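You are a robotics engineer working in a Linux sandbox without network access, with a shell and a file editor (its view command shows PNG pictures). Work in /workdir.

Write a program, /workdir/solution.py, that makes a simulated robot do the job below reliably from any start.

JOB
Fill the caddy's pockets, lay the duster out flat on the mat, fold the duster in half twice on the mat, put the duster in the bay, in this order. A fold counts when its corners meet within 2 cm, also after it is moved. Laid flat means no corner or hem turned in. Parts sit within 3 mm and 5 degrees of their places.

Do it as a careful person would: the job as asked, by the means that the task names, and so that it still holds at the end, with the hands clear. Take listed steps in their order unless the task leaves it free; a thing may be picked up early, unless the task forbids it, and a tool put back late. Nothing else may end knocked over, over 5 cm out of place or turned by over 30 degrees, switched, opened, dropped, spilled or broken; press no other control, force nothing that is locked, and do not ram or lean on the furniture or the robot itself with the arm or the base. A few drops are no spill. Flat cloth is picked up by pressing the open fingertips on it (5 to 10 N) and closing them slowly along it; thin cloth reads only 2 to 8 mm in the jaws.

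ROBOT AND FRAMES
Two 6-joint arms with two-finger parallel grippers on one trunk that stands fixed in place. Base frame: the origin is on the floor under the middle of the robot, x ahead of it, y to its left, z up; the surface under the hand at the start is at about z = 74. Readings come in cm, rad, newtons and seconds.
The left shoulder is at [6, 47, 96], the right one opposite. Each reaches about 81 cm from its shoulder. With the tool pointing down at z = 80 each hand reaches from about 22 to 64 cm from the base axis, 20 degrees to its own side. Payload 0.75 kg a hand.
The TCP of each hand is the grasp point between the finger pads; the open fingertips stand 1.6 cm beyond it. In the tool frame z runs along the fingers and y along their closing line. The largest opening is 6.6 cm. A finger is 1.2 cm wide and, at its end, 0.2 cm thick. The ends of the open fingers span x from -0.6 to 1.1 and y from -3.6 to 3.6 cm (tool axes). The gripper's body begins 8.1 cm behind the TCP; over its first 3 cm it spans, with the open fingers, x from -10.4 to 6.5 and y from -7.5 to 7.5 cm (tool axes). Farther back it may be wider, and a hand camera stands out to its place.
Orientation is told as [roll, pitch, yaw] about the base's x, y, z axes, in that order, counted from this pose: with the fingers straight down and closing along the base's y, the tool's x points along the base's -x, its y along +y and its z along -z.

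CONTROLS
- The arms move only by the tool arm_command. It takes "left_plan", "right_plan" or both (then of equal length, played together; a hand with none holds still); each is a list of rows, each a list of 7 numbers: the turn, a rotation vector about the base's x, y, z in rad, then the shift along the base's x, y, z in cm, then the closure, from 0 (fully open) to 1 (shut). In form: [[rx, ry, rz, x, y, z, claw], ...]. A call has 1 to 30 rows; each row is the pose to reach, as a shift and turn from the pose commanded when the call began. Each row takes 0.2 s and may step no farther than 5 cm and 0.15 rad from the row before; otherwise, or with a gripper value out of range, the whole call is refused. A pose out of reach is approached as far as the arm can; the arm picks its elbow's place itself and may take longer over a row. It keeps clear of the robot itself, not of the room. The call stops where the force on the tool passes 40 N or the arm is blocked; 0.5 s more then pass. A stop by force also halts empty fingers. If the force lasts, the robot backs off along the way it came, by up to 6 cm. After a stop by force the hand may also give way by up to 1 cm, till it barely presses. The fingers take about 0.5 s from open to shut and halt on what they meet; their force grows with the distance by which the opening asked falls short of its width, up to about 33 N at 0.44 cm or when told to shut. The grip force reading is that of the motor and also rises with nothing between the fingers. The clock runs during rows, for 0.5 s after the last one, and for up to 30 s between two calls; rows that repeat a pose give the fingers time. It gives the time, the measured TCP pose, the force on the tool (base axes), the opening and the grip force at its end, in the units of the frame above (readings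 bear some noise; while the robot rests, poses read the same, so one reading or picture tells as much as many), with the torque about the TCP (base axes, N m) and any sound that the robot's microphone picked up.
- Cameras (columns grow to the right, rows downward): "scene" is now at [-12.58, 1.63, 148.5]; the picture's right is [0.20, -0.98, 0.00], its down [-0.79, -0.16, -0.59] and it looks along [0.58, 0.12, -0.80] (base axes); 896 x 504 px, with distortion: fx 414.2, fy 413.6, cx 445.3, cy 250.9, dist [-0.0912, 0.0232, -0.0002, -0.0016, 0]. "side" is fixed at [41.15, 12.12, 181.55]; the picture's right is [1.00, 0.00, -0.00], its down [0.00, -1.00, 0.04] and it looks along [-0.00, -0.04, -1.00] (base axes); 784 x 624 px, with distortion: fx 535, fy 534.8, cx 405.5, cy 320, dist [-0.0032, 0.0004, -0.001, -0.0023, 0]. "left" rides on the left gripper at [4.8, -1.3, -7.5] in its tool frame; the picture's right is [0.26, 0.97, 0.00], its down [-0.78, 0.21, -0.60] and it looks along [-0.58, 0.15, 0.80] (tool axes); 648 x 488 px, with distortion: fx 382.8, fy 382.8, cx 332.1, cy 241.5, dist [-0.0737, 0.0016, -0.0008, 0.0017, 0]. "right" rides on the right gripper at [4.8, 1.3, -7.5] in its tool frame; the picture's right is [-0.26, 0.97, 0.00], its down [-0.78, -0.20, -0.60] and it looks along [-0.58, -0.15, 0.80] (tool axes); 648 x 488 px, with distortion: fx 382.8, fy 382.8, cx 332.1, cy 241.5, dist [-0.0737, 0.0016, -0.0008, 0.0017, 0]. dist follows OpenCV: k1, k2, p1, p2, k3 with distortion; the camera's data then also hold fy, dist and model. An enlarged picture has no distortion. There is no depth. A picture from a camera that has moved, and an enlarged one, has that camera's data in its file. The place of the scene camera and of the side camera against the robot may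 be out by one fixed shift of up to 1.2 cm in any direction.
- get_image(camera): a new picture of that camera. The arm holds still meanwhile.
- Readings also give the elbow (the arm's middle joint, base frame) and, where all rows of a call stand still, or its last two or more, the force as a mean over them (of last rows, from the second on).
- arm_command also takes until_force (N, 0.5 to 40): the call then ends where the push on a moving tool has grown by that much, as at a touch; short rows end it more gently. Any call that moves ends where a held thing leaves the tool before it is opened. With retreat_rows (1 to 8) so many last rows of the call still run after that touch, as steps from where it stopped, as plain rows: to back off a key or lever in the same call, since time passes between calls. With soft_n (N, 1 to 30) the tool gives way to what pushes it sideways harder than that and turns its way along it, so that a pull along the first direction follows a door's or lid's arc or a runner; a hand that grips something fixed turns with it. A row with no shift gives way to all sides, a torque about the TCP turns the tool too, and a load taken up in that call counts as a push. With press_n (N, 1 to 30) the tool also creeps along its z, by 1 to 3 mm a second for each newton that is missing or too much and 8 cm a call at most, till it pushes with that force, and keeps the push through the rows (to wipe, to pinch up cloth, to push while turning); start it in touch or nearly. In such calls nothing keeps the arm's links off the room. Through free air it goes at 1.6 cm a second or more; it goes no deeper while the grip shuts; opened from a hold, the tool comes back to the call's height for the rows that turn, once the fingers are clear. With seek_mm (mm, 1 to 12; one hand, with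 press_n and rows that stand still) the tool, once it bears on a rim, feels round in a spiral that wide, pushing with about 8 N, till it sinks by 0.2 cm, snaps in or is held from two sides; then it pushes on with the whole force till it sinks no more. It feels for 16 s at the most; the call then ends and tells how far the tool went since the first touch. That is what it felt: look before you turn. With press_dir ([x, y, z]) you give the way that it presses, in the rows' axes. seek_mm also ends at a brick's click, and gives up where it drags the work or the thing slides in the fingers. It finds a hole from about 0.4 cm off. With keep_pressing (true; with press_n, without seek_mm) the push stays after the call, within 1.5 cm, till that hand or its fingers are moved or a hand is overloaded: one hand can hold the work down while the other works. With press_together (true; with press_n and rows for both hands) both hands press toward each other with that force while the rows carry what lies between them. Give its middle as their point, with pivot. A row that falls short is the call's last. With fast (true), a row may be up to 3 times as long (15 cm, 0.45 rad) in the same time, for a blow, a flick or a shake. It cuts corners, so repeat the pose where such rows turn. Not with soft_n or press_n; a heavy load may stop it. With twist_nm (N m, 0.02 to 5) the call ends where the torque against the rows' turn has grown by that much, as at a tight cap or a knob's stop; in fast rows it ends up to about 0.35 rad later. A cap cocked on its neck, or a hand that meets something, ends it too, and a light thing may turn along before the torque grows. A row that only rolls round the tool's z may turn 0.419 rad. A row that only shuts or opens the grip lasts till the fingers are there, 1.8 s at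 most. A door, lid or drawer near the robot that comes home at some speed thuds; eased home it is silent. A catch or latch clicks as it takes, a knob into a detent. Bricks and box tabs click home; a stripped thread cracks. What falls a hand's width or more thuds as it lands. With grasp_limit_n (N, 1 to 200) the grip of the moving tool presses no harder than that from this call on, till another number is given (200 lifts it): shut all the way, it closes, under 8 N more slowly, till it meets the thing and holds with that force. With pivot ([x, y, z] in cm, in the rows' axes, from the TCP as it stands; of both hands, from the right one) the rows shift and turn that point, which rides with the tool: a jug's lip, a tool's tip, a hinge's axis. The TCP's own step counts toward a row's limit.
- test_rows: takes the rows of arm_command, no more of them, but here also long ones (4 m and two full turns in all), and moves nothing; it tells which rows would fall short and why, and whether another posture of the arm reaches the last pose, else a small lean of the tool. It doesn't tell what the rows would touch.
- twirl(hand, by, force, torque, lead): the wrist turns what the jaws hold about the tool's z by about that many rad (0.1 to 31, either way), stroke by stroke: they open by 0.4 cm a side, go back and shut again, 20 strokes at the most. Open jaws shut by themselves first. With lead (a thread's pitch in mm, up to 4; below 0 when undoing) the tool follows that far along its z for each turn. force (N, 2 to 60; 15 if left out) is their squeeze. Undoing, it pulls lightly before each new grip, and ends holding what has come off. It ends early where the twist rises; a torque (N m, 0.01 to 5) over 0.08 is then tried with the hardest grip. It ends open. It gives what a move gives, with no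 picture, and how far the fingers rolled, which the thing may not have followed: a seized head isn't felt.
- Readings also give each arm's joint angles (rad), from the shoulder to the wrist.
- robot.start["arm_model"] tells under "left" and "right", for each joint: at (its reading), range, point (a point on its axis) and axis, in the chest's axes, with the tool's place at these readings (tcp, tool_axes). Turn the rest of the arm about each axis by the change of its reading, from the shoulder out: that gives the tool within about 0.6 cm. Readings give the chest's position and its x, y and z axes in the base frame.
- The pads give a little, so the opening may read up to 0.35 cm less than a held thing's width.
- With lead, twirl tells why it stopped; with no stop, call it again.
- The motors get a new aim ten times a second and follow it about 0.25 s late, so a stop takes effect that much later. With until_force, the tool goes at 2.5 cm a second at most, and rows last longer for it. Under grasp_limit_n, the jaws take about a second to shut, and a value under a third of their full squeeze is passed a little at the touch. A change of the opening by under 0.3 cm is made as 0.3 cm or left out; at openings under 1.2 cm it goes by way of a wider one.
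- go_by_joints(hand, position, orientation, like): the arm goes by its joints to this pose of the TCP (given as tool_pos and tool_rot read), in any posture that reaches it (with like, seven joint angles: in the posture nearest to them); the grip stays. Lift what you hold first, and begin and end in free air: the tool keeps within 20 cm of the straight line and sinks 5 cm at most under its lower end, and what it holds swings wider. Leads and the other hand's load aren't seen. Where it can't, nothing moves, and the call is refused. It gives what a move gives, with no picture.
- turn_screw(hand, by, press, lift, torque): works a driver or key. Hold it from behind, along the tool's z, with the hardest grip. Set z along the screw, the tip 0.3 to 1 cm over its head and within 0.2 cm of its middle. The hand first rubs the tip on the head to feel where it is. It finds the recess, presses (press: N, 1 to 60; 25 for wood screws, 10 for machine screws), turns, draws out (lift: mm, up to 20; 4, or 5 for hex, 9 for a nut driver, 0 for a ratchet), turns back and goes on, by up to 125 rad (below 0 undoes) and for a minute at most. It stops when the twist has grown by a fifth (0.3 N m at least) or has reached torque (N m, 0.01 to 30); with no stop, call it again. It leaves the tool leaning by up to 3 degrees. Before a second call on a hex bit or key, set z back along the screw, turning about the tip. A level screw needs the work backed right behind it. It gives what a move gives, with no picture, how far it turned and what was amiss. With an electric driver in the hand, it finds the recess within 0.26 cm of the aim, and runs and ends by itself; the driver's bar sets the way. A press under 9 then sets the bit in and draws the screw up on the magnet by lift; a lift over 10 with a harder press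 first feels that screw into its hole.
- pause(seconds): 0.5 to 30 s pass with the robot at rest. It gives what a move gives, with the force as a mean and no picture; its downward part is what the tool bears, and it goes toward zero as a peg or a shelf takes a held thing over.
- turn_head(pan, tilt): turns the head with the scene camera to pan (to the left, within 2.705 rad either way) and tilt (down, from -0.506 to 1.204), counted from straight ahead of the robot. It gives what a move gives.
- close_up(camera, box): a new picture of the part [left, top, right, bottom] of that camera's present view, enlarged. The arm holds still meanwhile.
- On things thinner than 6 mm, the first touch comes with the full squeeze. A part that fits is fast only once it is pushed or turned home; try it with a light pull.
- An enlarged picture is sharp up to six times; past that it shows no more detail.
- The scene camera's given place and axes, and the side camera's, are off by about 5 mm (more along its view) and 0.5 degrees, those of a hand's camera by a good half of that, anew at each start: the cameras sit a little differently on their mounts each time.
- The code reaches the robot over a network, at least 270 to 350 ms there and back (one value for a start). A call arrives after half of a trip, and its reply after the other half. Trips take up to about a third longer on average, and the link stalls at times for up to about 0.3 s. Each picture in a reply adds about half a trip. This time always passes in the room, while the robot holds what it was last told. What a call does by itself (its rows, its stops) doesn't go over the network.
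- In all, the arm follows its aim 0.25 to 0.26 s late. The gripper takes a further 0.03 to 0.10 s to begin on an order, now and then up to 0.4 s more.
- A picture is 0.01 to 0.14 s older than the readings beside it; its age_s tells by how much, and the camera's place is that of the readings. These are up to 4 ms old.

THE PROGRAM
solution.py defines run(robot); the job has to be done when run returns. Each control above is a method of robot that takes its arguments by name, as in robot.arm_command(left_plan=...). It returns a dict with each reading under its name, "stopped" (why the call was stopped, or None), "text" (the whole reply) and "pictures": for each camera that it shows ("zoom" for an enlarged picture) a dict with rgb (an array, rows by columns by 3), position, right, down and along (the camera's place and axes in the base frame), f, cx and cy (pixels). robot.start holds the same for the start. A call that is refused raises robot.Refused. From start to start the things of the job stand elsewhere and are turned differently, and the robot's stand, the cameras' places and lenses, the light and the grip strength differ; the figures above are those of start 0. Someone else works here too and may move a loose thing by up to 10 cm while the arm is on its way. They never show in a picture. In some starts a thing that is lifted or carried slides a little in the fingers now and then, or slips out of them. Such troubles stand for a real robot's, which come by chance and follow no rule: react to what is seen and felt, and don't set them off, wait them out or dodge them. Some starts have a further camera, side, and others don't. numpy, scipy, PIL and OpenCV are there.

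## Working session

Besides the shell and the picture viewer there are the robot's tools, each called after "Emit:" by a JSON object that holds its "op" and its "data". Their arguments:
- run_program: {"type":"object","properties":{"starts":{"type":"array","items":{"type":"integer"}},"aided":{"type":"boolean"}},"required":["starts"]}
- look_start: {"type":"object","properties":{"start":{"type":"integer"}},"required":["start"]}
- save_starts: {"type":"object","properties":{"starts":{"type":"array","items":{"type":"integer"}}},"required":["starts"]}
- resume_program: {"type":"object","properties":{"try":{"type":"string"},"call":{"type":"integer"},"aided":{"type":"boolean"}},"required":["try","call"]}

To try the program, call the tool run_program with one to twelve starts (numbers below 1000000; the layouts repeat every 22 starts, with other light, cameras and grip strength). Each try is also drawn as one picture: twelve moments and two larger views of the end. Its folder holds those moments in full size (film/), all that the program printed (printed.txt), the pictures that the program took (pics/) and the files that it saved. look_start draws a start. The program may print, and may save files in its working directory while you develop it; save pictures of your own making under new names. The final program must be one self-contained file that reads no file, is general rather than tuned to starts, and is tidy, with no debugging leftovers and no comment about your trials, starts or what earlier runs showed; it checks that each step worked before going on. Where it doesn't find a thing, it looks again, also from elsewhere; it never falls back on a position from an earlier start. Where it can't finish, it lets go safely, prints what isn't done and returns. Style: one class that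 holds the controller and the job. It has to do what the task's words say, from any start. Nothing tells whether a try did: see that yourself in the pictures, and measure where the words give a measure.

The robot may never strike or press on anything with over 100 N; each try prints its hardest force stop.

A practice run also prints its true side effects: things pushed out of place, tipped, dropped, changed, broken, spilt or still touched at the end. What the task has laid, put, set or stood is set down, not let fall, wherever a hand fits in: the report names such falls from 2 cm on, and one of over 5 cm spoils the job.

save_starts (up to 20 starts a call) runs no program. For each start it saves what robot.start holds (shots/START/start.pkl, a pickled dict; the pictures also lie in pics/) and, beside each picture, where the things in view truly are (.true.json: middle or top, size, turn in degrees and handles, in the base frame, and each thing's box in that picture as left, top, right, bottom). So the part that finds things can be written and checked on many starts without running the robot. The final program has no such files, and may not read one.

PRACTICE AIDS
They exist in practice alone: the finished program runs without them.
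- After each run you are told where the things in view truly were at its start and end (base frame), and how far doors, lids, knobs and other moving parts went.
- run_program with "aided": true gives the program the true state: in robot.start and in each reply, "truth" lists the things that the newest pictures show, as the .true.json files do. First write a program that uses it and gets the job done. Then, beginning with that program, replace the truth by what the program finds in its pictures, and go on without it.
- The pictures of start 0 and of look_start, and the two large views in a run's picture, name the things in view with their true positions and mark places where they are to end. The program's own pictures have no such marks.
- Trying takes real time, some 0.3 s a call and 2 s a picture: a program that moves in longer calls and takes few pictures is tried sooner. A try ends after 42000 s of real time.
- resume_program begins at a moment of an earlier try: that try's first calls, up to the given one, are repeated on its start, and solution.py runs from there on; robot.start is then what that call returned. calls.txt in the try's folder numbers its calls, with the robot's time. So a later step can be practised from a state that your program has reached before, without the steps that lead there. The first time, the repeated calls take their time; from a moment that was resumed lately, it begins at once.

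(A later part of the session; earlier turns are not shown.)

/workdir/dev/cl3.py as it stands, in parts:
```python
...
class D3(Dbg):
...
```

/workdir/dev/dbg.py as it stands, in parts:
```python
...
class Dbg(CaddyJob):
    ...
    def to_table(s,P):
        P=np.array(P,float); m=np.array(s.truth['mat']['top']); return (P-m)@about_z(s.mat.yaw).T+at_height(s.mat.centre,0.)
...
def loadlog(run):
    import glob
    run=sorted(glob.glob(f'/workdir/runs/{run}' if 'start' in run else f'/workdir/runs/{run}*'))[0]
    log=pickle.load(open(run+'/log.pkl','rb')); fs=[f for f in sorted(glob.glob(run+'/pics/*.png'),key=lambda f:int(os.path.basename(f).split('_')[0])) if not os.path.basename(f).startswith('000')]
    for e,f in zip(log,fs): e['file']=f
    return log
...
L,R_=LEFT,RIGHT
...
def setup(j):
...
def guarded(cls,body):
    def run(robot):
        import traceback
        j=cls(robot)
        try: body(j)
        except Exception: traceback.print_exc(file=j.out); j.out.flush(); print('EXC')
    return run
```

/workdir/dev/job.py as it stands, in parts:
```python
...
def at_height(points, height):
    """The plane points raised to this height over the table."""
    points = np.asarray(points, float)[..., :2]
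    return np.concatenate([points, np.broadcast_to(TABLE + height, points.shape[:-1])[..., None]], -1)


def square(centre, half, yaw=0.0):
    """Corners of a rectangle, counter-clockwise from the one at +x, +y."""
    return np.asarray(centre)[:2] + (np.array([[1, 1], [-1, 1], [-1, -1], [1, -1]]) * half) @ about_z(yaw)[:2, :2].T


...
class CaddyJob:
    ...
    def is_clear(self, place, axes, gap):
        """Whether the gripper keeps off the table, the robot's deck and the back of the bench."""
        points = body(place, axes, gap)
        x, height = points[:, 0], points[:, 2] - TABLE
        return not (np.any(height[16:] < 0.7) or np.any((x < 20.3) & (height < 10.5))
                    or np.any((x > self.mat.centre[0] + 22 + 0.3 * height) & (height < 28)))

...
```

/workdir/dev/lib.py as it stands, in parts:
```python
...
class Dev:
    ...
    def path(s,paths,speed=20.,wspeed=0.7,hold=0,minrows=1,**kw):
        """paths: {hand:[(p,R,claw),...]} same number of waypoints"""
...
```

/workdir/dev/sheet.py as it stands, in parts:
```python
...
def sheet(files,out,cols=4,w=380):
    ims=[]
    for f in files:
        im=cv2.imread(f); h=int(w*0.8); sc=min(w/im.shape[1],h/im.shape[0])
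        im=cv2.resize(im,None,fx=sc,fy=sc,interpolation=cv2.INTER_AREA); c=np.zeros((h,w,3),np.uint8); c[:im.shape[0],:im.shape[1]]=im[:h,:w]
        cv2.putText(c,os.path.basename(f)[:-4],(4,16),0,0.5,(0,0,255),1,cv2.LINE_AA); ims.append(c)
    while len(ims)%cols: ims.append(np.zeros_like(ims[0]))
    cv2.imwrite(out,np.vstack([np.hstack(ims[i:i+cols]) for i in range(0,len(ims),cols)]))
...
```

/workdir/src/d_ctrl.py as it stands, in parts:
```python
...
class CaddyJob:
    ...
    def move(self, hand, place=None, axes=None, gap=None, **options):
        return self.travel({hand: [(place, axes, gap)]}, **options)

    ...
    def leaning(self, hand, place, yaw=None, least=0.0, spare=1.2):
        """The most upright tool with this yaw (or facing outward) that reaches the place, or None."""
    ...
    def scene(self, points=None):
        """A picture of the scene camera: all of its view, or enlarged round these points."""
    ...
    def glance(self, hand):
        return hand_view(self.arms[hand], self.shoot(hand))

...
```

```bash
cd /workdir; cat dev/cl2.py
```

```text
from cl import *
def about_x(a):
    c,s=np.cos(a),np.sin(a); return np.array([[1,0,0],[0,c,-s],[0,s,c]])
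class Cl2(Cl):
    def hp(s,h,xy,z,yaw,lean=0.,tilt=(0,0)):
        "carry pose; tilt = way the fingers point, as a plane vector in rad"
        t=at_height(xy,float(z)); out=unit((t-s.arms[h].shoulder)[:2])
        for a in np.arange(0,1.3,.03):
            v=np.array(tilt)+a*out; R=turn([v[1],-v[0],0])@tool_axes(yaw,lean)
            if reaches(s.arms[h],t-R@TIPV,R): return t-R@TIPV,R
        s.note('  NOREACH hp',h,t,yaw); R=tool_axes(yaw,lean); return t-R@TIPV,R
    def go(s,pts,speed=14,**k):
        return s.travel({h:[s.hp(h,*p) for p in P] for h,P in pts.items()},speed=speed,**k)
    def touch(s,T,press):
        s.travel({h:[(s.goal(h)[0]+(p-s.pose(h)[0])-press*UP,R@s.pose(h)[1].T@s.goal(h)[1])] for h,(p,R) in T.items()},speed=5,rest=1)
    def nip(s,spots,gap=4.5,press=.6,least=0.,z=0.15):
        T={h:s.tp(h,xy,z,yaw,least) for h,(xy,yaw) in spots.items()}
        s.travel({h:[(np.r_[s.goal(h)[0][:2],max(s.goal(h)[0][2],p[2]+7)],None),(p+7*UP,R,gap),(p+1.2*UP,R)] for h,(p,R) in T.items()},rest=1)
        s.touch(T,press)
        for h in T: s.note('  down',h[0],'err',s.pose(h)[0]-T[h][0],np.degrees(T[h][1].T@turn_of(s.pose(h)[1]@T[h][1].T)),'F',s.state[h+'_wrist_force'])
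        g0={h:s.goal(h)[0] for h in T}
        s.travel({h:[(None,None,g) for g in np.arange(gap-1,1.9,-1)]+[(None,None,1.4),(g0[h]+1.0*UP,None),(None,None),(None,None,0.)] for h in T})
        s.show('  nip',*T)
        s.travel({h:[(s.goal(h)[0]+1.5*UP,None)] for h in T},speed=8,rest=1); s.show('  lift',*T)
        for k in range(3):
            W=[h for h in T if s.state[h+'_grasp_force']<14]
            if not W: break
            s.travel({h:[(g0[h]+1.0*UP,None),(None,None),(None,None,1.3),(None,None,0.),(s.goal(h)[0],None)] for h in W},rest=1); s.show('  again',*W)
    def resync(s):
        s.call('pause',seconds=.5)
        for h in SIDE: s.aim[h]=s.reading(h); s.gap[h]=s.opening(h)
    def unnip(s,hs,gap=4.5,press=.6,out=None):
        T={h:(s.pose(h)[0]+(74.15-s.tip(h)[2])*UP,s.pose(h)[1]) for h in hs}
        s.touch(T,press)
        s.travel({h:[(s.goal(h)[0]+(out[h] if out else 0),None,gap)] for h in hs},rows=4,rest=1)
        s.show('  unnip',*hs)
        s.travel({h:[(s.goal(h)[0]+8*UP,None)] for h in hs})
    def away(s,*hs):
        s.travel({h:[(np.r_[s.goal(h)[0][:2],max(s.goal(h)[0][2],86)],None),s.hp(h,[30,SIDE[h]*36],20,-SIDE[h]*.6)] for h in hs},speed=22)
    def look(s,tag,c=None,r=22):
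        c=s.mat.centre if c is None else c
        s.scene(box(c,r)); C=s.dus(tag); D=norm(C[:,None]-C[None]); s.note('   pair',[round(float(D[i,k]),1) for i,k in((0,1),(1,2),(2,3),(3,0),(0,2),(1,3))]); return C

def edge_spots(j,C,il,ir,side=1.8,deep=2.9):
    e=unit((C[il]-C[ir])[:2]); n=across(e); cen=C.mean(0)
    n=n*np.sign(n@(cen-C[il])[:2]); a=heading(e)
    return {L:(C[il][:2]-side*e+deep*n,wrap(a+np.pi)),R_:(C[ir][:2]+side*e+deep*n,a)}
YY={L:-np.pi/2,R_:np.pi/2}
def toward_pass(j,w,x0,cy):
    j.go({h:[(j.tip(h),12,YY[h],.3),([x0+24,cy+SIDE[h]*w/2],27,YY[h],.3)] for h in SIDE},rest=2); j.show('up',L,R_)
    j.go({h:[([x0+x,cy+SIDE[h]*w/2],z,YY[h],.3) for x,z in((26,25),(19,21.5),(3,3.5),(0,1.))] for h in SIDE})
    j.unnip((L,R_),out={h:np.array([-2.3,0,0]) for h in SIDE}); j.away(L,R_)
def trial(j,h,xy,yaw,gap=4.5,press=.6,roll=0.,slide=(0,0),step=1.,z=.25,lift=5,tag='',back=True):
    "roll: lowers the finger on the left of the facing way when negative"
    p,R=j.hp(h,xy,z,yaw,0.,roll*across(toward(yaw))); slide=np.r_[slide,0]
    j.travel({h:[(np.r_[j.goal(h)[0][:2],max(j.goal(h)[0][2],p[2]+6)],None),(p+5*UP,R,gap),(p+1.2*UP,R)]},rest=1)
    j.touch({h:(p,R)},press); F=j.state[h+'_wrist_force'][2]; g0=j.goal(h)[0]; t0=j.tip(h)
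    gs=list(np.arange(gap-step,1.7,-step))+[1.4]
    j.travel({h:[(g0+slide*(gap-g)/gap,None,g) for g in gs]+[(g0+slide,None,.55),(None,None,0.)]})
    o=j.opening(h); t1=j.tip(h); j.move(h,g0+slide+lift*UP,speed=8,rest=1); j.glance(h)
    j.note(f'{tag} F {F} z {t0[2]-74:.2f} at',t0[:2],'moved',(t1-t0)[:2],f'o {o} lifted o {j.opening(h)} g',j.state[h+'_grasp_force'],j.truth['duster']['own_corners'])
    if back:
        j.move(h,g0+slide,speed=8); j.travel({h:[(g0,None,gap)]},rows=2); j.shift(h,5*UP)
def soft(j,spots,gap=5.5,force=5,step=.45,least=0.,z=.3,roll=0.,slide=(0,0)):
    T={h:j.tp(h,xy,z,yaw,least) if not roll else j.hp(h,xy,z,yaw,0.,roll*across(toward(yaw))) for h,(xy,yaw) in spots.items()}; slide=np.r_[slide,0]
    j.travel({h:[(np.r_[j.goal(h)[0][:2],max(j.goal(h)[0][2],p[2]+7)],None),(p+6*UP,R,gap),(p+1.5*UP,R)] for h,(p,R) in T.items()},rest=1)
    j.touch(T,-.6); j.touch(T,0.)
    for h in T: j.note('  down',h[0],'err',j.pose(h)[0]-T[h][0],np.degrees(T[h][1].T@turn_of(j.pose(h)[1]@T[h][1].T)),'F',j.state[h+'_wrist_force'])
    gs=list(np.arange(gap-step,1.6,-step))+[1.3]
    j.travel({h:[(None,None,gap)]*4+[(j.goal(h)[0]+slide*(gap-g)/gap,None,g) for g in gs]+[(j.goal(h)[0]+slide,None,.55),(None,None,0.)] for h in T},press_n=force,press_dir=[0,0,-1])
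    j.show('  soft',*T); j.note('  tips',*[j.tip(h) for h in T]); return j.state['text']
def firm(j,*hs):
    g0={h:j.goal(h)[0] for h in hs}
    j.travel({h:[(g0[h]+2.2*UP,None)] for h in hs},speed=8,rest=1); j.show('  lift',*hs)
    for k in range(3):
        W=[h for h in hs if j.state[h+'_grasp_force']<12]
        if not W: break
        j.travel({h:[(g0[h]+.7*UP,None),(None,None),(None,None,1.3),(None,None,0.),(j.goal(h)[0],None)] for h in W},rest=1); j.show('  again',*W)
def level(j,pts):
    "go and make up for the sag"
    T={h:j.hp(h,*p) for h,p in pts.items()}
    j.travel({h:[t] for h,t in T.items()},speed=14,rest=2)
    return {h:T[h][0][2]-j.pose(h)[0][2] for h in T}
def lay_pass(j,w,xf,cy,H=24.2):
    j.go({h:[(j.tip(h),10,YY[h],.3),([xf-8,cy+SIDE[h]*w/2],H+4,YY[h],.3)] for h in SIDE})
    dz=level(j,{h:([xf+3.5,cy+SIDE[h]*w/2],H+3.,YY[h],.3) for h in SIDE}); j.show('up',L,R_); j.note('dz',dz)
    j.go({h:[([xf+x,cy+SIDE[h]*w/2],z+dz[h],YY[h],.3) for x,z in((-1,H-.5),(-H+1.5,3.),(-H-.5,1.))] for h in SIDE})
    j.unnip((L,R_),press=.3,out={h:np.array([-2.6,0,0]) for h in SIDE}); j.away(L,R_)
def fold1(j,C,cy,xe):
    cen=C.mean(0)[:2]; Cl=C[np.argsort(-C[:,1])]
    ml,mr=Cl[:2,:2].mean(0),Cl[2:,:2].mean(0); e=unit(ml-mr); a=heading(e)
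    soft(j,{L:(ml-2.2*e,wrap(a+np.pi)),R_:(mr+2.2*e,a)},gap=4.5,force=4,step=.7,least=.3); firm(j,L,R_); w=norm(ml-mr)-4.4+.8; cx=(ml+mr)[0]/2
    j.go({h:[([cx+x,cy+SIDE[h]*w/2],z,YY[h],.3) for x,z in ((0,5),(0,11))] for h in SIDE},speed=10)
    dz=level(j,{h:([xe+16,cy+SIDE[h]*w/2],15.5,YY[h],.3) for h in SIDE}); j.look('tent')
    j.go({h:[([xe+x,cy+SIDE[h]*w/2],z+dz[h],YY[h],.3) for x,z in((12,12),(2,3),(0,1))] for h in SIDE},speed=10)
    j.travel({h:[(j.goal(h)[0],None,2.),(j.goal(h)[0]+[-3,0,.5],None,3.),(j.goal(h)[0]+[-4,0,7.],None,3.)] for h in SIDE},speed=8)
    j.away(L,R_)
def scoop(j,h,edge,inward,gap=4.5,outside=.8,roll=.07,press=.5,pics=False):
    yaw=j.face(h,edge,heading(across(inward))); xy=edge+(gap/2-outside)*inward; slide=np.r_[inward*gap/2,0]
    p,R=j.hp(h,xy,.25,yaw,0.,roll*inward)
    j.travel({h:[(np.r_[j.goal(h)[0][:2],max(j.goal(h)[0][2],p[2]+6)],None),(p+6*UP,R,gap),(p+1.5*UP,R)]},rest=1)
    j.touch({h:(p,R)},-.6); j.touch({h:(p,R)},press); F=j.state[h+'_wrist_force'][2]; g0=j.goal(h)[0]; t0=j.tip(h)
    if pics: j.glance(h)
    gs=list(np.arange(gap-.75,1.7,-.75))+[1.4]; rows=[(g0+slide*(gap-g)/gap,None,g) for g in gs]+[(g0+slide,None,.55),(None,None,0.)]
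    if pics: j.travel({h:rows[:2]}); j.glance(h); rows=rows[2:]
    j.travel({h:rows}); j.note(f'  scoop F {F} z {t0[2]-74:.2f} at',t0[:2],'moved',(j.tip(h)-t0)[:2],'o',j.opening(h)); firm(j,h)
    if pics: j.glance(h)
    return yaw
def feather(j,h,xy,yaw,gap=6.,step=.4,over=.04,relax=.3):
    p,R=j.tp(h,xy,.15,yaw); T={h:(p,R)}
    j.travel({h:[(np.r_[j.goal(h)[0][:2],max(j.goal(h)[0][2],p[2]+7)],None),(p+6*UP,R,gap),(p+1.5*UP,R)]},rest=1)
    j.touch(T,-.7); j.touch(T,.5); zc=j.tip(h)[2]; F=j.state[h+'_wrist_force'][2]; log=[]
    for k in range(12):
        j.shift(h,relax*UP,speed=3); log.append((round(j.tip(h)[2]-zc,2),j.state[h+'_wrist_force'][2]))
        if j.tip(h)[2]>zc+.3: break
    for k in range(14):
        j.shift(h,-.15*UP,speed=3); log.append((round(j.tip(h)[2]-zc,2),j.state[h+'_wrist_force'][2]))
        if j.tip(h)[2]<zc+over: break
    j.note('  feather zc %.2f F'%(zc-74),F,' '.join('%.2f/%.1f'%l for l in log))
    j.travel({h:[(None,None,g) for g in list(np.arange(gap-step,1.6,-step))+[1.3,.55,0.]]}); j.show('  shut',h)
def mfold2(j,h,c,e,a,H=15.5):
    j.go({h:[(c+y*e,z,a) for y,z in ((0,5),(0,11))]},speed=10); dz=level(j,{h:(c+3*e,H,a)})[h]; j.look('tent2'); j.show('up',h)
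    j.go({h:[(c+y*e,z+dz,a) for y,z in((-1,12),(-10,3.5),(-12,1.2))]},speed=10); e3=np.r_[e,0]
    j.travel({h:[(j.goal(h)[0],None,2.5),(j.goal(h)[0]-3*e3+.5*UP,None,3.5),(j.goal(h)[0]-4*e3+7*UP,None)]},speed=8)
    j.away(h); C=j.look('fold2'); j.save(); return C
def straddle(j,h,xy,yaw,gap,z,clear=3.5):
    p,R=j.tp(h,xy,z,yaw); T={h:(p,R)}
    j.travel({h:[(None,None,gap),(j.goal(h)[0]+(74+clear-j.tip(h)[2])*UP,None),(p+(clear-z)*UP,R),(p+1.2*UP,R)]},speed=8,rest=1)
    j.touch(T,-.5); j.touch(T,0); j.note('  straddle',j.tip(h),j.state[h+'_wrist_force'])
    j.travel({h:[(None,None,g) for g in list(np.arange(gap-.6,1.6,-.6))+[1.3,.55,0.]]}); j.show('  shut',h)
```

View /workdir/start0/pics/000_scene.png

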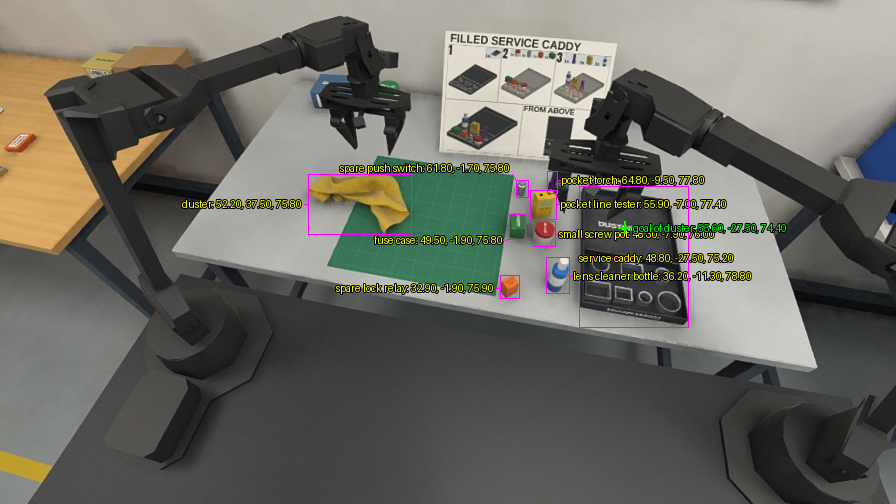

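```bash
cd /workdir; ls runs | tail -30; ls shots/0 shots/0/pics; cat shots/0/pics/000_scene.true.json | head -c 5000; cat dev/vis0.py dev/sheet.py
```

```text
008_start11
008_start13
008_start16
008_start19
008_start9
009_start13
010_start13
011_start13
012_start13
013_start13
014_start13
015_start13
016_start13
017_start13
018_start13
019_start13
020_start0
020_start11
020_start14
020_start3
020_start7
020_start9
021_start9
022_start3
023_start0
023_start11
023_start14
023_start16
023_start7
023_start9
shots/0:
pics
start.pkl

shots/0/pics:
000_left.json
000_left.png
000_left.true.json
000_right.json
000_right.png
000_right.true.json
000_scene.json
000_scene.png
000_scene.true.json
000_side.json
000_side.png
000_side.true.json
{"time_s": 0.0, "things": [{"name": "lens cleaner bottle", "centre": [36.2, -11.3, 78.8], "size": [3.2, 3.2, 9.6], "yaw": 108.0, "tilt": 0, "foot_top_z": [74.0, 83.6], "box": [546, 257, 569, 293]}, {"name": "pocket line tester", "centre": [55.9, -7.0, 77.4], "size": [4.2, 2.6, 6.8], "yaw": 114.0, "tilt": 0, "foot_top_z": [74.0, 80.8], "box": [530, 190, 556, 219]}, {"name": "pocket torch", "centre": [64.8, -9.5, 77.8], "size": [2.7, 2.7, 7.6], "yaw": 106.0, "tilt": 0, "foot_top_z": [74.0, 81.6], "box": [547, 171, 557, 193]}, {"name": "fuse case", "centre": [49.5, -1.9, 75.8], "size": [4.6, 3.2, 3.6], "yaw": -173.0, "tilt": 0, "foot_top_z": [74.0, 77.6], "box": [509, 214, 525, 239]}, {"name": "spare lock relay", "centre": [32.9, -1.9, 75.9], "size": [2.9, 2.3, 3.8], "yaw": -49.0, "tilt": 0, "foot_top_z": [74.0, 77.8], "box": [500, 275, 519, 298]}, {"name": "spare push switch", "centre": [61.8, -1.7, 75.8], "size": [2.5, 2.5, 3.6], "yaw": -48.0, "tilt": 0, "foot_top_z": [74.0, 77.6], "box": [516, 180, 528, 197]}, {"name": "small screw pot", "centre":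 [48.3, -7.9, 76.0], "size": [4.3, 4.3, 4.1], "yaw": -175.0, "tilt": 0, "foot_top_z": [74.0, 78.1], "box": [533, 221, 555, 246]}, {"name": "duster", "centre": [52.2, 37.5, 75.8], "corners": [[49.3, 48.6, 77.5], [42.3, 27.7, 74.1], [49.3, 23.4, 74.1], [53.9, 48.9, 75.7]], "top_z": 79.7, "own_corners": [[54.3, 45.8, 74.1], [52.8, 37.3, 74.1], [42.3, 27.7, 74.1], [60.6, 35.2, 74.1]], "lies_open": 0.27, "box": [308, 174, 411, 234]}, {"name": "mat", "top": [49.6, 19.0, 74.0], "size": [37.0, 37.0], "yaw": -90.0}, {"name": "bay", "top": [55.6, -27.5, 74.4], "size": [20.4, 18.8], "yaw": -90.0}, {"name": "service caddy", "centre": [48.8, -27.5, 75.2], "size": [21.4, 33.6, 2.4], "yaw": -90.0, "tilt": 0, "foot_top_z": [74.0, 76.4], "box": [579, 186, 688, 327]}]}import numpy as np, cv2, pickle, glob, json
from scipy.spatial.transform import Rotation as Rot
from scipy.optimize import least_squares, minimize
from scipy import ndimage as ndi
np.set_printoptions(precision=2, suppress=True, linewidth=200)
def rv(v): return cv2.Rodrigues(np.asarray(v,float))[0]
def lg(R): return Rot.from_matrix(R).as_rotvec()
class View:
    def __init__(s,P):
        s.rgb=P.get('rgb'); u,_,vt=np.linalg.svd(np.stack([P['right'],P['down'],P['along']],1)); s.R=u@vt; s.C=np.array(P['position'],float)
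        s.f=np.array([P['f'],P.get('fy',P['f'])]); s.c=np.array([P['cx'],P['cy']]); s.dist=np.array(P.get('dist',np.zeros(5)),float)
    def moved(s,w,t,about=None):
        import copy; v=copy.copy(s); Q=rv(w); a=s.C if about is None else about
        v.R=Q@s.R; v.C=a+Q@(s.C-a)+t; return v
    def project(s,X):
        d=(np.asarray(X,float)-s.C)@s.R; z=np.maximum(d[...,2],1e-3); x=d[...,0]/z; y=d[...,1]/z
        k1,k2,p1,p2,k3=s.dist; r2=np.minimum(x*x+y*y,2.5); g=1+k1*r2+k2*r2*r2+k3*r2**3
        return np.stack([x*g+2*p1*x*y+p2*(r2+2*x*x),y*g+p1*(r2+2*y*y)+2*p2*x*y],-1)*s.f+s.c
    def rays(s,px):
        px=np.asarray(px,float); K=np.array([[s.f[0],0,s.c[0]],[0,s.f[1],s.c[1]],[0,0,1]])
        n=cv2.undistortPoints(px.reshape(-1,1,2),K,s.dist).reshape(px.shape)
        return np.concatenate([n,np.ones(px.shape[:-1]+(1,))],-1)@s.R.T
    def on_plane(s,px,z):
        d=s.rays(px); return s.C+d*((z-s.C[2])/d[...,2])[...,None]
def sample(img,px):
    px=np.asarray(px,np.float32); sh=px.shape[:-1]; q=px.reshape(-1,2); n=len(q); pad=(-n)%1000
    q=np.concatenate([q,np.zeros((pad,2),np.float32)]).reshape(-1,1000,2)
    o=cv2.remap(img,q[...,0],q[...,1],cv2.INTER_LINEAR,borderMode=cv2.BORDER_CONSTANT,borderValue=(np.nan,)*4)
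    return o.reshape((-1,)+img.shape[2:])[:n].reshape(sh+img.shape[2:])
def load(run):
    run=sorted(glob.glob(f'/workdir/runs/{run}*'))[0]
    log=pickle.load(open(run+'/log.pkl','rb')); fs=[f for f in sorted(glob.glob(run+'/pics/*.png')) if not f.split('/')[-1].startswith('000')]
    for e,f in zip(log,fs): e['pic']['rgb']=cv2.imread(f)[:,:,::-1].copy(); e['view']=View(e['pic']); e['file']=f
    return log
def green(rgb):
    f=cv2.GaussianBlur(rgb.astype(np.float32),(0,0),0.7)+6; return (f[...,1]-f[...,0])/(f[...,1]+f[...,0])
def mat_model():
    t=np.arange(-17.2,17.3,0.62); X=[];N=[]
    for k in range(-4,5):
        for a in t:
            if abs((a/4.35+.5)%1-.5)>.08: X+=[[k*4.35,a,0],[a,k*4.35,0]]; N+=[[1,0,0],[0,1,0]]
    n=len(X)
    for d in ([1,0],[-1,0],[0,1],[0,-1]):
        for a in t: X.append([18.5*d[0]-a*d[1],18.5*d[1]+a*d[0],0]); N.append([d[0],d[1],0])
    return np.array(X,float),np.array(N,float),np.arange(len(X))<n
def fit_mat(v,m,tcp,coarse=True):
    g=green(v.rgb); lum=v.rgb.astype(np.float32).mean(2); red=cv2.GaussianBlur(v.rgb[...,0].astype(np.float32),(0,0),0.7)
    ism=(g>0.17)&(lum>30)&(v.rgb[...,1]>v.rgb[...,2]*1.05)
    if coarse:
        mx=v.rgb.max(2).astype(float); mn=v.rgb.min(2).astype(float)
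        ist=((mx-mn)<0.18*mx)&(lum>100)
        yy,xx=np.mgrid[4:g.shape[0]:8,4:g.shape[1]:8]; lab=ism[yy,xx]*1.-ist[yy,xx]; k=lab!=0; d=v.rays(np.stack([xx[k],yy[k]],-1))@v.R; lab=lab[k]
        def res(a,soft):
            u=v.moved(a[:3],a[3:],tcp); D=d@u.R.T; t=(m[2]-u.C[2])/np.minimum(D[:,2],-.05); P=u.C[:2]+D[:,:2]*t[:,None]-m[:2]
            sd=(18.5-np.abs(P).max(1))*lab
            return np.r_[np.sqrt(np.log1p((np.minimum(sd,0)/soft)**2)),a[:3]/.03,a[3:]/.15]
        a=np.zeros(6)
        for soft in(1,.3): a=least_squares(res,a,args=(soft,)).x
        v=v.moved(a[:3],a[3:],tcp)
    X,N,ridge=mat_model(); X=X+m
    matf=ism.astype(np.float32)
    for reach in (14,7,3,2.5):
        p=v.project(X); vis=(p>3).all(1)&(p<np.array(g.shape[::-1])-4).all(1)&((X-v.C)@v.R[:,2]>3)
        if vis.sum()<20: return v,0,0,9
        x,nn,rd,p=X[vis],N[vis],ridge[vis],p[vis]
        t=v.project(x+np.cross([0,0,1],nn)*.1)-p; n=np.stack([t[:,1],-t[:,0]],1); n/=np.linalg.norm(n,axis=1)[:,None]; n*=np.sign(((v.project(x+nn*.1)-p)*n).sum(1))[:,None]; t/=np.linalg.norm(t,axis=1)[:,None]
        s=np.arange(-reach-3,reach+3.1,.5); pts=p[:,None]+s[None,:,None]*n[:,None]
        prof=np.mean([sample(red,pts+k*t[:,None]) for k in(-2,-1,0,1,2)],0); mm=sample(matf,pts)
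        R=np.minimum(prof[:,6:-6]-prof[:,:-12],prof[:,6:-6]-prof[:,12:])*(mm[:,:-12]>.9)*(mm[:,12:]>.9)
        R=np.where(R>0,prof[:,6:-6]-(prof[:,:-12]+prof[:,12:])/2,0)
        S=(prof[:,8:-4]-prof[:,4:-8])*(mm[:,:-12]>.9)*(mm[:,12:]<.1)/4
        sc=np.nan_to_num(np.where(rd[:,None],R,S)); k=sc.argmax(1); ok=(sc.max(1)>4)&(k>0)&(k<sc.shape[1]-1); k=np.clip(k,1,sc.shape[1]-2); i=np.arange(len(k))
        a_,b_,c_=sc[i,k-1],sc[i,k],sc[i,k+1]; off=s[6:-6][k]+.25*(a_-c_)/np.minimum(a_-2*b_+c_,-1e-6)
        q=(p+off[:,None]*n)[ok]; x=x[ok]; n=n[ok]
        r=least_squares(lambda a:np.r_[((v.moved(a[:3],a[3:],tcp).project(x)-q)*n).sum(1),a[:3]*3,a[3:]*.1],np.zeros(6),loss='cauchy',f_scale=reach/6)
        v=v.moved(r.x[:3],r.x[3:],tcp)
    return v,int((abs(r.fun[:-6])<.6).sum()),len(p),float(np.median(abs(r.fun)))
import sys,glob,cv2,numpy as np,os
def sheet(files,out,cols=4,w=380):
    ims=[]
    for f in files:
        im=cv2.imread(f); h=int(w*0.8); sc=min(w/im.shape[1],h/im.shape[0])
        im=cv2.resize(im,None,fx=sc,fy=sc,interpolation=cv2.INTER_AREA); c=np.zeros((h,w,3),np.uint8); c[:im.shape[0],:im.shape[1]]=im[:h,:w]
        cv2.putText(c,os.path.basename(f)[:-4],(4,16),0,0.5,(0,0,255),1,cv2.LINE_AA); ims.append(c)
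    while len(ims)%cols: ims.append(np.zeros_like(ims[0]))
    cv2.imwrite(out,np.vstack([np.hstack(ims[i:i+cols]) for i in range(0,len(ims),cols)]))
if __name__=='__main__':
    run=sorted(glob.glob(f'/workdir/runs/{sys.argv[1]}*'))[-1] if sys.argv[1]!='last' else sorted(glob.glob('/workdir/runs/*'))[-1]
    lo,hi=(int(sys.argv[2]),int(sys.argv[3])) if len(sys.argv)>3 else (1,9999)
    cols=int(sys.argv[4]) if len(sys.argv)>4 else 4
    fs=[f for f in sorted(glob.glob(run+'/pics/*.png')) if lo<=int(os.path.basename(f).split('_')[0])<=hi]
    sheet(fs,'/workdir/v/s.png',cols,1500//cols); print(run,len(fs))
```

```bash
cd /workdir; for r in runs/00[1-8]*; do echo $r $(ls $r/pics | grep -c png); done; ls v cache; ls runs/001*/pics | grep png | tr '\n' ' '
```

```text
runs/003_start0 9
runs/004_start0 12
runs/005_start10 11
runs/005_start13 11
runs/005_start16 11
runs/005_start9 11
runs/006_start14 59
runs/006_start16 59
runs/006_start9 59
runs/007_start0 42
runs/007_start10 42
runs/007_start16 42
runs/007_start18 50
runs/008_start10 29
runs/008_start11 31
runs/008_start13 32
runs/008_start16 31
runs/008_start19 31
runs/008_start9 28
cache:
0.pkl
10.pkl
11.pkl
13.pkl
14.pkl
16.pkl
19.pkl
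3.pkl
7.pkl
9.pkl

v:
m0.png
m1.png
m2.png
m3.png
s.pngls: cannot access 'runs/001*/pics': No such file or directory
```

```bash
cd /workdir; cat > solution.py <<'E'
import sys; sys.path.insert(0,'/workdir/dev')
from cl3 import *
NAMES=['small screw pot','spare push switch','spare lock relay','fuse case','pocket torch','pocket line tester','lens cleaner bottle']
def body(j):
    setup(j); m=j.mat.centre; h=R_
    j.tag='all'; j.scene()
    j.tag='parts'; j.scene(np.vstack([at_height(square(m+[0,-26],[25,12]),z) for z in (0,9)]))
    j.tag='caddy'; j.scene(at_height(square(m+[-1,-46.5],[19,13]),1.))
    j.tag='pockets'; j.scene(at_height(square(m+[-10.5,-46.5],[8,12]),1.))
    j.tag='leaflet'; j.scene(np.vstack([at_height(square(m+[32,-24],[8,26]),z) for z in (0,28)]))
    for n in NAMES:
        if n in j.truth:
            c=j.to_table(j.truth[n]['centre']); j.tag='zoom '+n; j.scene(np.vstack([at_height(square(c,5),z) for z in (0,10)]))
    for dx,dy,z,yaw in ((-12.85,0,12,1.57),(-6.3,0,12,-1.57),(-6,0,18,0)):
        p=at_height(m+[-.8+dx,-46.5+dy],z); R=j.leaning(h,p,yaw)
        if R is not None: j.move(h,p,R,rest=2); j.tag='hcaddy'; j.glance(h)
    for n in NAMES:
        if n in j.truth:
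            c=j.to_table(j.truth[n]['centre']); p=at_height(c,15.); R=j.leaning(h,p)
            if R is not None and j.is_clear(p,R,6.5): j.move(h,p,R,rest=2); j.tag='hand '+n; j.glance(h)
run=guarded(D3,body)
E
```

```text
(no output)
```

Emit:
{"op": "run_program", "data": {"starts": [0,3,9,10,14,7], "aided": true}}

```text
start 0: the program ran to its end; ended at 47 s after 34 calls; force stops 0; side effects: none; picture: runs/024_start0/film.png
truly, at the start (base frame, cm): lens cleaner bottle middle [36.2, -11.3, 78.8], turned 108.0 degrees; pocket line tester middle [55.9, -7.0, 77.4], turned 114.0 degrees; pocket torch middle [64.8, -9.5, 77.8], turned 106.0 degrees; fuse case middle [49.5, -1.9, 75.8], turned -173.0 degrees; spare lock relay middle [32.9, -1.9, 75.9], turned -49.0 degrees; spare push switch middle [61.8, -1.7, 75.8], turned -48.0 degrees; small screw pot middle [48.3, -7.9, 76.0], turned -175.0 degrees; duster middle [52.2, 37.5, 75.8], its own corners [[54.3, 45.8, 74.1], [52.8, 37.3, 74.1], [42.3, 27.7, 74.1], [60.6, 35.2, 74.1]], 27% lying open; mat top [49.6, 19.0, 74.0], turned -90.0 degrees; bay top [55.6, -27.5, 74.4], turned -90.0 degrees; service caddy middle [48.8, -27.5, 75.2], turned -90.0 degrees
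truly, at the end (base frame, cm): lens cleaner bottle middle [36.2, -11.3, 78.8], turned 108.0 degrees; pocket line tester middle [55.9, -7.0, 77.4], turned 114.0 degrees; pocket torch middle [64.8, -9.5, 77.8], turned 106.0 degrees; fuse case middle [49.5, -1.9, 75.8], turned -173.0 degrees; spare lock relay middle [32.9, -1.9, 75.9], turned -49.0 degrees; spare push switch middle [61.8, -1.7, 75.8], turned -48.0 degrees; small screw pot middle [48.3, -7.9, 76.0], turned -175.0 degrees; duster middle [52.2, 37.5, 75.8], its own corners [[54.3, 45.8, 74.1], [52.8, 37.3, 74.1], [42.3, 27.7, 74.1], [60.6, 35.2, 74.1]], 27% lying open; mat top [49.6, 19.0, 74.0], turned -90.0 degrees; bay top [55.6, -27.5, 74.4], turned -90.0 degrees; service caddy middle [48.8, -27.5, 75.2], turned -90.0 degrees

start 3: the program ran to its end; ended at 50 s after 34 calls; force stops 0; side effects: none; picture: runs/024_start3/film.png
truly, at the start (base frame, cm): lens cleaner bottle middle [57.7, -6.5, 78.8], turned 148.0 degrees; pocket line tester middle [34.4, -17.9, 77.4], turned 72.0 degrees; pocket torch middle [58.2, -14.6, 77.8], turned 102.0 degrees; fuse case middle [32.9, -11.2, 75.8], turned -15.0 degrees; spare lock relay middle [40.9, -9.8, 75.9], turned -101.0 degrees; spare push switch middle [65.4, -13.9, 75.8], turned -63.0 degrees; small screw pot middle [45.6, -17.2, 76.0], turned 21.0 degrees; duster middle [52.7, 37.3, 76.1], its own corners [[55.0, 45.1, 74.1], [53.0, 38.5, 74.1], [44.2, 28.7, 74.1], [57.8, 33.1, 76.4]], 24% lying open; mat top [49.6, 14.0, 74.0], turned -90.0 degrees; bay top [55.6, -32.5, 74.4], turned -90.0 degrees
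truly, at the end (base frame, cm): lens cleaner bottle middle [57.7, -6.5, 78.8], turned 148.0 degrees; pocket line tester middle [34.4, -17.9, 77.4], turned 72.0 degrees; pocket torch middle [58.2, -14.6, 77.8], turned 102.0 degrees; fuse case middle [32.9, -11.2, 75.8], turned -15.0 degrees; spare lock relay middle [40.9, -9.8, 75.9], turned -101.0 degrees; spare push switch middle [65.4, -13.9, 75.8], turned -63.0 degrees; small screw pot middle [45.6, -17.2, 76.0], turned 21.0 degrees; duster middle [52.7, 37.3, 76.1], its own corners [[55.0, 45.1, 74.1], [53.0, 38.5, 74.1], [44.2, 28.7, 74.1], [57.8, 33.1, 76.4]], 24% lying open; mat top [49.6, 14.0, 74.0], turned -90.0 degrees; bay top [55.6, -32.5, 74.4], turned -90.0 degrees; leaflet middle [82.5, -10.8, 87.3], turned -85.0 degrees; service caddy middle [48.8, -32.5, 75.2], turned -90.0 degrees

start 9: the program ran to its end; ended at 41 s after 32 calls; force stops 0; side effects: none; picture: runs/024_start9/film.png
truly, at the start (base frame, cm): lens cleaner bottle middle [56.5, -36.7, 78.8], turned 165.0 degrees; pocket line tester middle [27.2, -33.4, 77.4], turned 69.0 degrees; pocket torch middle [35.5, -31.1, 77.8], turned 45.0 degrees; fuse case middle [42.3, -34.2, 75.8], turned 6.0 degrees; spare lock relay middle [41.6, -25.8, 75.9], turned 62.0 degrees; spare push switch middle [48.1, -28.5, 75.8], turned -164.0 degrees; small screw pot middle [50.2, -36.2, 76.0], turned -158.0 degrees; duster middle [39.4, 13.9, 75.5], its own corners [[44.1, 20.2, 74.1], [40.2, 14.9, 74.1], [29.0, 5.1, 74.1], [29.5, 14.5, 74.1]], 28% lying open; mat top [39.6, -6.0, 74.0], turned -90.0 degrees; bay top [45.6, -52.5, 74.4], turned -90.0 degrees; service caddy middle [38.8, -52.5, 75.2], turned -90.0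 degrees; leaflet middle [74.3, -35.7, 87.3], turned -87.0 degrees
truly, at the end (base frame, cm): lens cleaner bottle middle [56.5, -36.7, 78.8], turned 165.0 degrees; pocket line tester middle [27.2, -33.4, 77.4], turned 69.0 degrees; pocket torch middle [35.5, -31.1, 77.8], turned 45.0 degrees; fuse case middle [42.3, -34.2, 75.8], turned 6.0 degrees; spare lock relay middle [41.6, -25.8, 75.9], turned 62.0 degrees; spare push switch middle [48.1, -28.5, 75.8], turned -164.0 degrees; small screw pot middle [50.2, -36.2, 76.0], turned -158.0 degrees; duster middle [39.4, 13.9, 75.5], its own corners [[44.1, 20.2, 74.1], [40.2, 14.9, 74.1], [29.0, 5.1, 74.1], [29.5, 14.5, 74.1]], 28% lying open; mat top [39.6, -6.0, 74.0], turned -90.0 degrees; bay top [45.6, -52.5, 74.4], turned -90.0 degrees; service caddy middle [38.8, -52.5, 75.2], turned -90.0 degrees

start 10: the program ran to its end; ended at 44 s after 32 calls; force stops 0; side effects: none; picture: runs/024_start10/film.png
truly, at the start (base frame, cm): lens cleaner bottle middle [61.5, -38.7, 78.8], turned 29.0 degrees; pocket line tester middle [45.7, -34.6, 77.4], turned -109.0 degrees; pocket torch middle [37.1, -32.2, 77.8], turned -14.0 degrees; fuse case middle [31.1, -37.2, 75.8], turned 63.0 degrees; spare lock relay middle [45.7, -40.9, 75.9], turned -56.0 degrees; spare push switch middle [55.4, -42.5, 75.8], turned -163.0 degrees; small screw pot middle [39.2, -42.2, 76.0], turned -98.0 degrees; duster middle [38.5, 9.7, 75.9], its own corners [[43.8, 17.6, 74.1], [40.8, 9.6, 74.1], [26.8, 6.2, 74.1], [40.3, 2.4, 75.1]], 24% lying open; mat top [44.6, -11.0, 74.0], turned -90.0 degrees; bay top [50.6, -57.5, 74.4], turned -90.0 degrees; service caddy middle [43.8, -57.5, 75.2],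 turned -90.0 degrees
truly, at the end (base frame, cm): lens cleaner bottle middle [61.5, -38.7, 78.8], turned 29.0 degrees; pocket line tester middle [45.7, -34.6, 77.4], turned -109.0 degrees; pocket torch middle [37.1, -32.2, 77.8], turned -14.0 degrees; fuse case middle [31.1, -37.2, 75.8], turned 63.0 degrees; spare lock relay middle [45.7, -40.9, 75.9], turned -56.0 degrees; spare push switch middle [55.4, -42.5, 75.8], turned -163.0 degrees; small screw pot middle [39.2, -42.2, 76.0], turned -98.0 degrees; duster middle [38.5, 9.7, 75.9], its own corners [[43.8, 17.6, 74.1], [40.8, 9.6, 74.1], [26.8, 6.2, 74.1], [40.3, 2.4, 75.1]], 24% lying open; mat top [44.6, -11.0, 74.0], turned -90.0 degrees; bay top [50.6, -57.5, 74.4], turned -90.0 degrees; service caddy middle [43.8, -57.5, 75.2], turned -90.0 degrees; leaflet middle [76.2, -32.4, 87.3], turned -88.0 degrees

start 14: the program ran to its end; ended at 45 s after 32 calls; force stops 0; side effects: none; picture: runs/024_start14/film.png
truly, at the start (base frame, cm): lens cleaner bottle middle [22.9, -17.9, 78.8], turned 139.0 degrees; pocket line tester middle [35.0, -18.8, 77.4], turned 17.0 degrees; pocket torch middle [52.2, -17.6, 77.8], turned 60.0 degrees; fuse case middle [26.5, -24.2, 75.8], turned 11.0 degrees; spare lock relay middle [56.8, -26.5, 75.9], turned 84.0 degrees; spare push switch middle [44.8, -15.5, 75.8], turned -152.0 degrees; small screw pot middle [35.6, -26.9, 76.1], turned -70.0 degrees; duster middle [43.9, 25.0, 75.7], its own corners [[46.9, 32.7, 74.1], [45.3, 23.6, 74.1], [36.9, 13.8, 74.1], [46.8, 16.6, 75.0]], 20% lying open; mat top [39.6, 4.0, 74.0], turned -90.0 degrees; bay top [45.6, -42.5, 74.4], turned -90.0 degrees; service caddy middle [38.8,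 -42.5, 75.2], turned -90.0 degrees; leaflet middle [71.9, -21.0, 87.3], turned -97.0 degrees
truly, at the end (base frame, cm): lens cleaner bottle middle [22.9, -17.9, 78.8], turned 139.0 degrees; pocket line tester middle [35.0, -18.8, 77.4], turned 17.0 degrees; pocket torch middle [52.2, -17.6, 77.8], turned 60.0 degrees; fuse case middle [26.5, -24.2, 75.8], turned 11.0 degrees; spare lock relay middle [56.8, -26.5, 75.9], turned 84.0 degrees; spare push switch middle [44.8, -15.5, 75.8], turned -152.0 degrees; small screw pot middle [35.6, -26.9, 76.1], turned -70.0 degrees; duster middle [43.9, 25.0, 75.7], its own corners [[46.9, 32.7, 74.1], [45.3, 23.6, 74.1], [36.9, 13.8, 74.1], [46.8, 16.6, 75.0]], 20% lying open; mat top [39.6, 4.0, 74.0], turned -90.0 degrees; bay top [45.6, -42.5, 74.4], turned -90.0 degrees; service caddy middle [38.8, -42.5, 75.2], turned -90.0 degrees

start 7: the program ran to its end; ended at 45 s after 34 calls; force stops 0; side effects: none; picture: runs/024_start7/film.png
truly, at the start (base frame, cm): lens cleaner bottle middle [59.5, -10.6, 78.8], turned -138.0 degrees; pocket line tester middle [46.4, -14.8, 77.4], turned -9.0 degrees; pocket torch middle [38.8, -22.0, 77.8], turned -135.0 degrees; fuse case middle [52.8, -12.8, 75.8], turned 86.0 degrees; spare lock relay middle [37.9, -13.3, 75.9], turned 66.0 degrees; spare push switch middle [64.7, -23.0, 75.8], turned -119.0 degrees; small screw pot middle [51.3, -21.6, 76.1], turned -89.0 degrees; duster middle [53.2, 27.9, 76.1], its own corners [[57.1, 35.8, 74.1], [55.0, 26.6, 74.1], [46.3, 16.5, 74.1], [56.5, 23.4, 74.1]], 22% lying open; mat top [49.6, 9.0, 74.0], turned -90.0 degrees; bay top [55.6, -37.5, 74.4], turned -90.0 degrees
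truly, at the end (base frame, cm): lens cleaner bottle middle [59.5, -10.6, 78.8], turned -138.0 degrees; pocket line tester middle [46.4, -14.8, 77.4], turned -9.0 degrees; pocket torch middle [38.8, -22.0, 77.8], turned -135.0 degrees; fuse case middle [52.8, -12.8, 75.8], turned 86.0 degrees; spare lock relay middle [37.9, -13.3, 75.9], turned 66.0 degrees; spare push switch middle [64.7, -23.0, 75.8], turned -119.0 degrees; small screw pot middle [51.3, -21.6, 76.1], turned -89.0 degrees; duster middle [53.2, 27.9, 76.1], its own corners [[57.1, 35.8, 74.1], [55.0, 26.6, 74.1], [46.3, 16.5, 74.1], [56.5, 23.4, 74.1]], 22% lying open; mat top [49.6, 9.0, 74.0], turned -90.0 degrees; bay top [55.6, -37.5, 74.4], turned -90.0 degrees; leaflet middle [81.9, -14.5, 87.3], turned -89.0 degrees; service caddy middle [48.8, -37.5, 75.2], turned -90.0 degrees
```

```bash
cd /workdir; cat runs/024*/log.txt; cat > dev/pick.py <<'E'
import sys,glob; sys.path.insert(0,'/workdir/dev')
from dbg import *
from sheet import sheet
import re
run,pat,cols=sys.argv[1],sys.argv[2],int(sys.argv[3])
fs=[e['file'] for r in sorted(glob.glob(f'/workdir/runs/{run}*')) for e in loadlog(os.path.basename(r)) if re.search(pat,e['tag'] or '')]
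if len(sys.argv)>4: fs=fs[int(sys.argv[4]):int(sys.argv[5])]
sheet(fs,'/workdir/v/s.png',cols,1680//cols); print(len(fs))
E
python3 dev/pick.py 024_start0 'parts|leaflet|pockets|hcaddy' 3
```

```text
6
```

View /workdir/v/s.png

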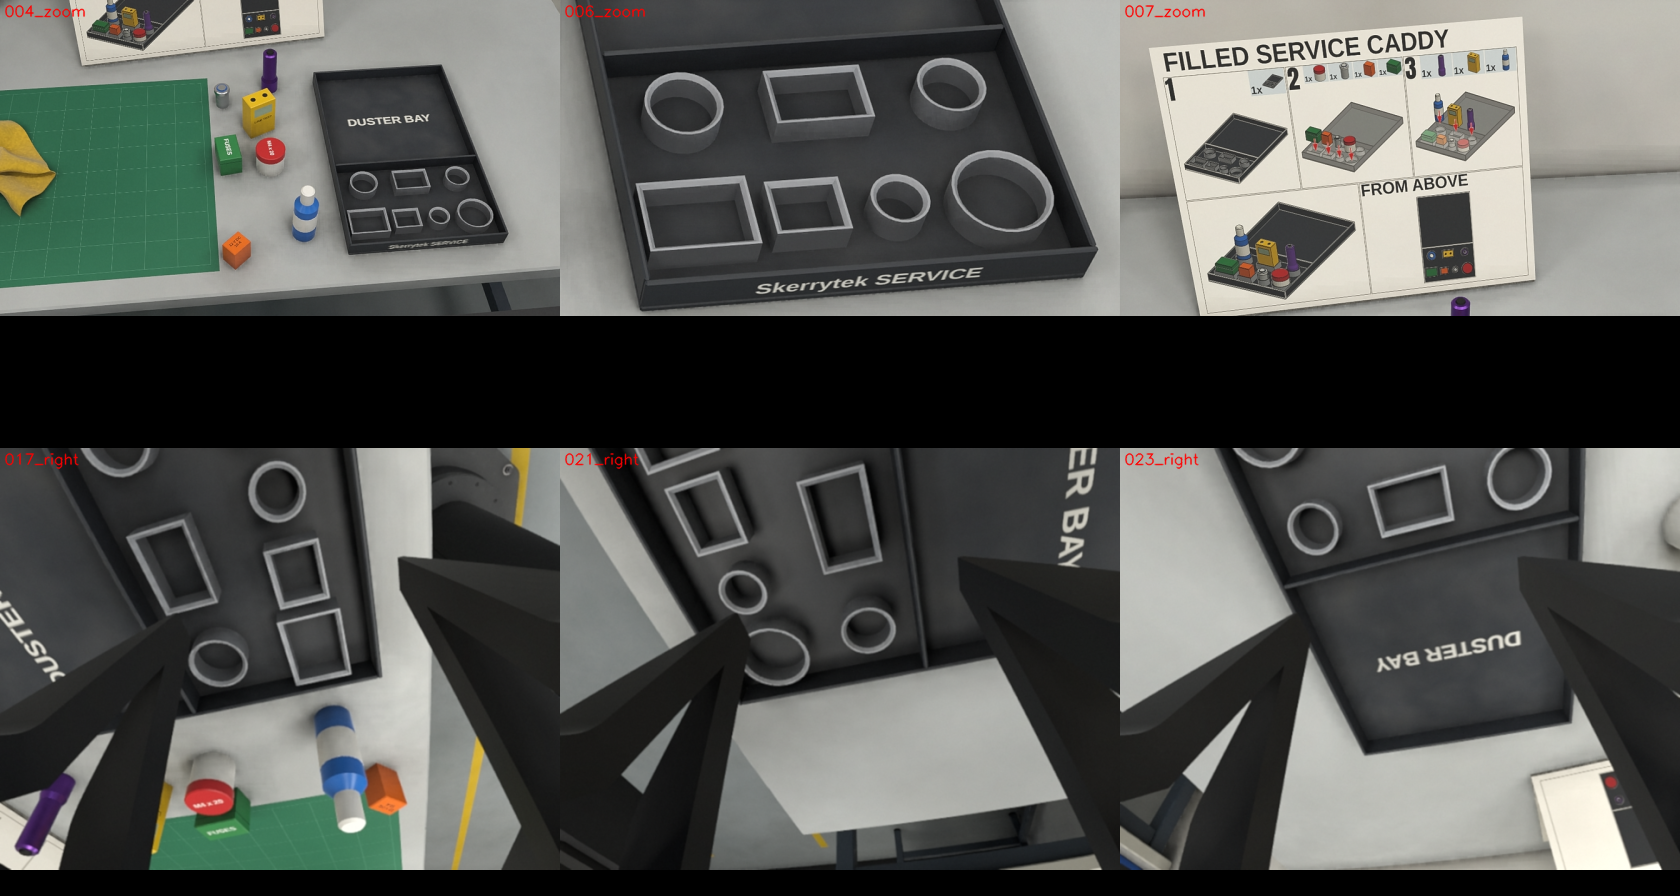

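```bash
cd /workdir; python3 dev/pick.py 024 'zoom (.*tester|.*switch|.*relay|.*case)' 6
```

```text
24
```

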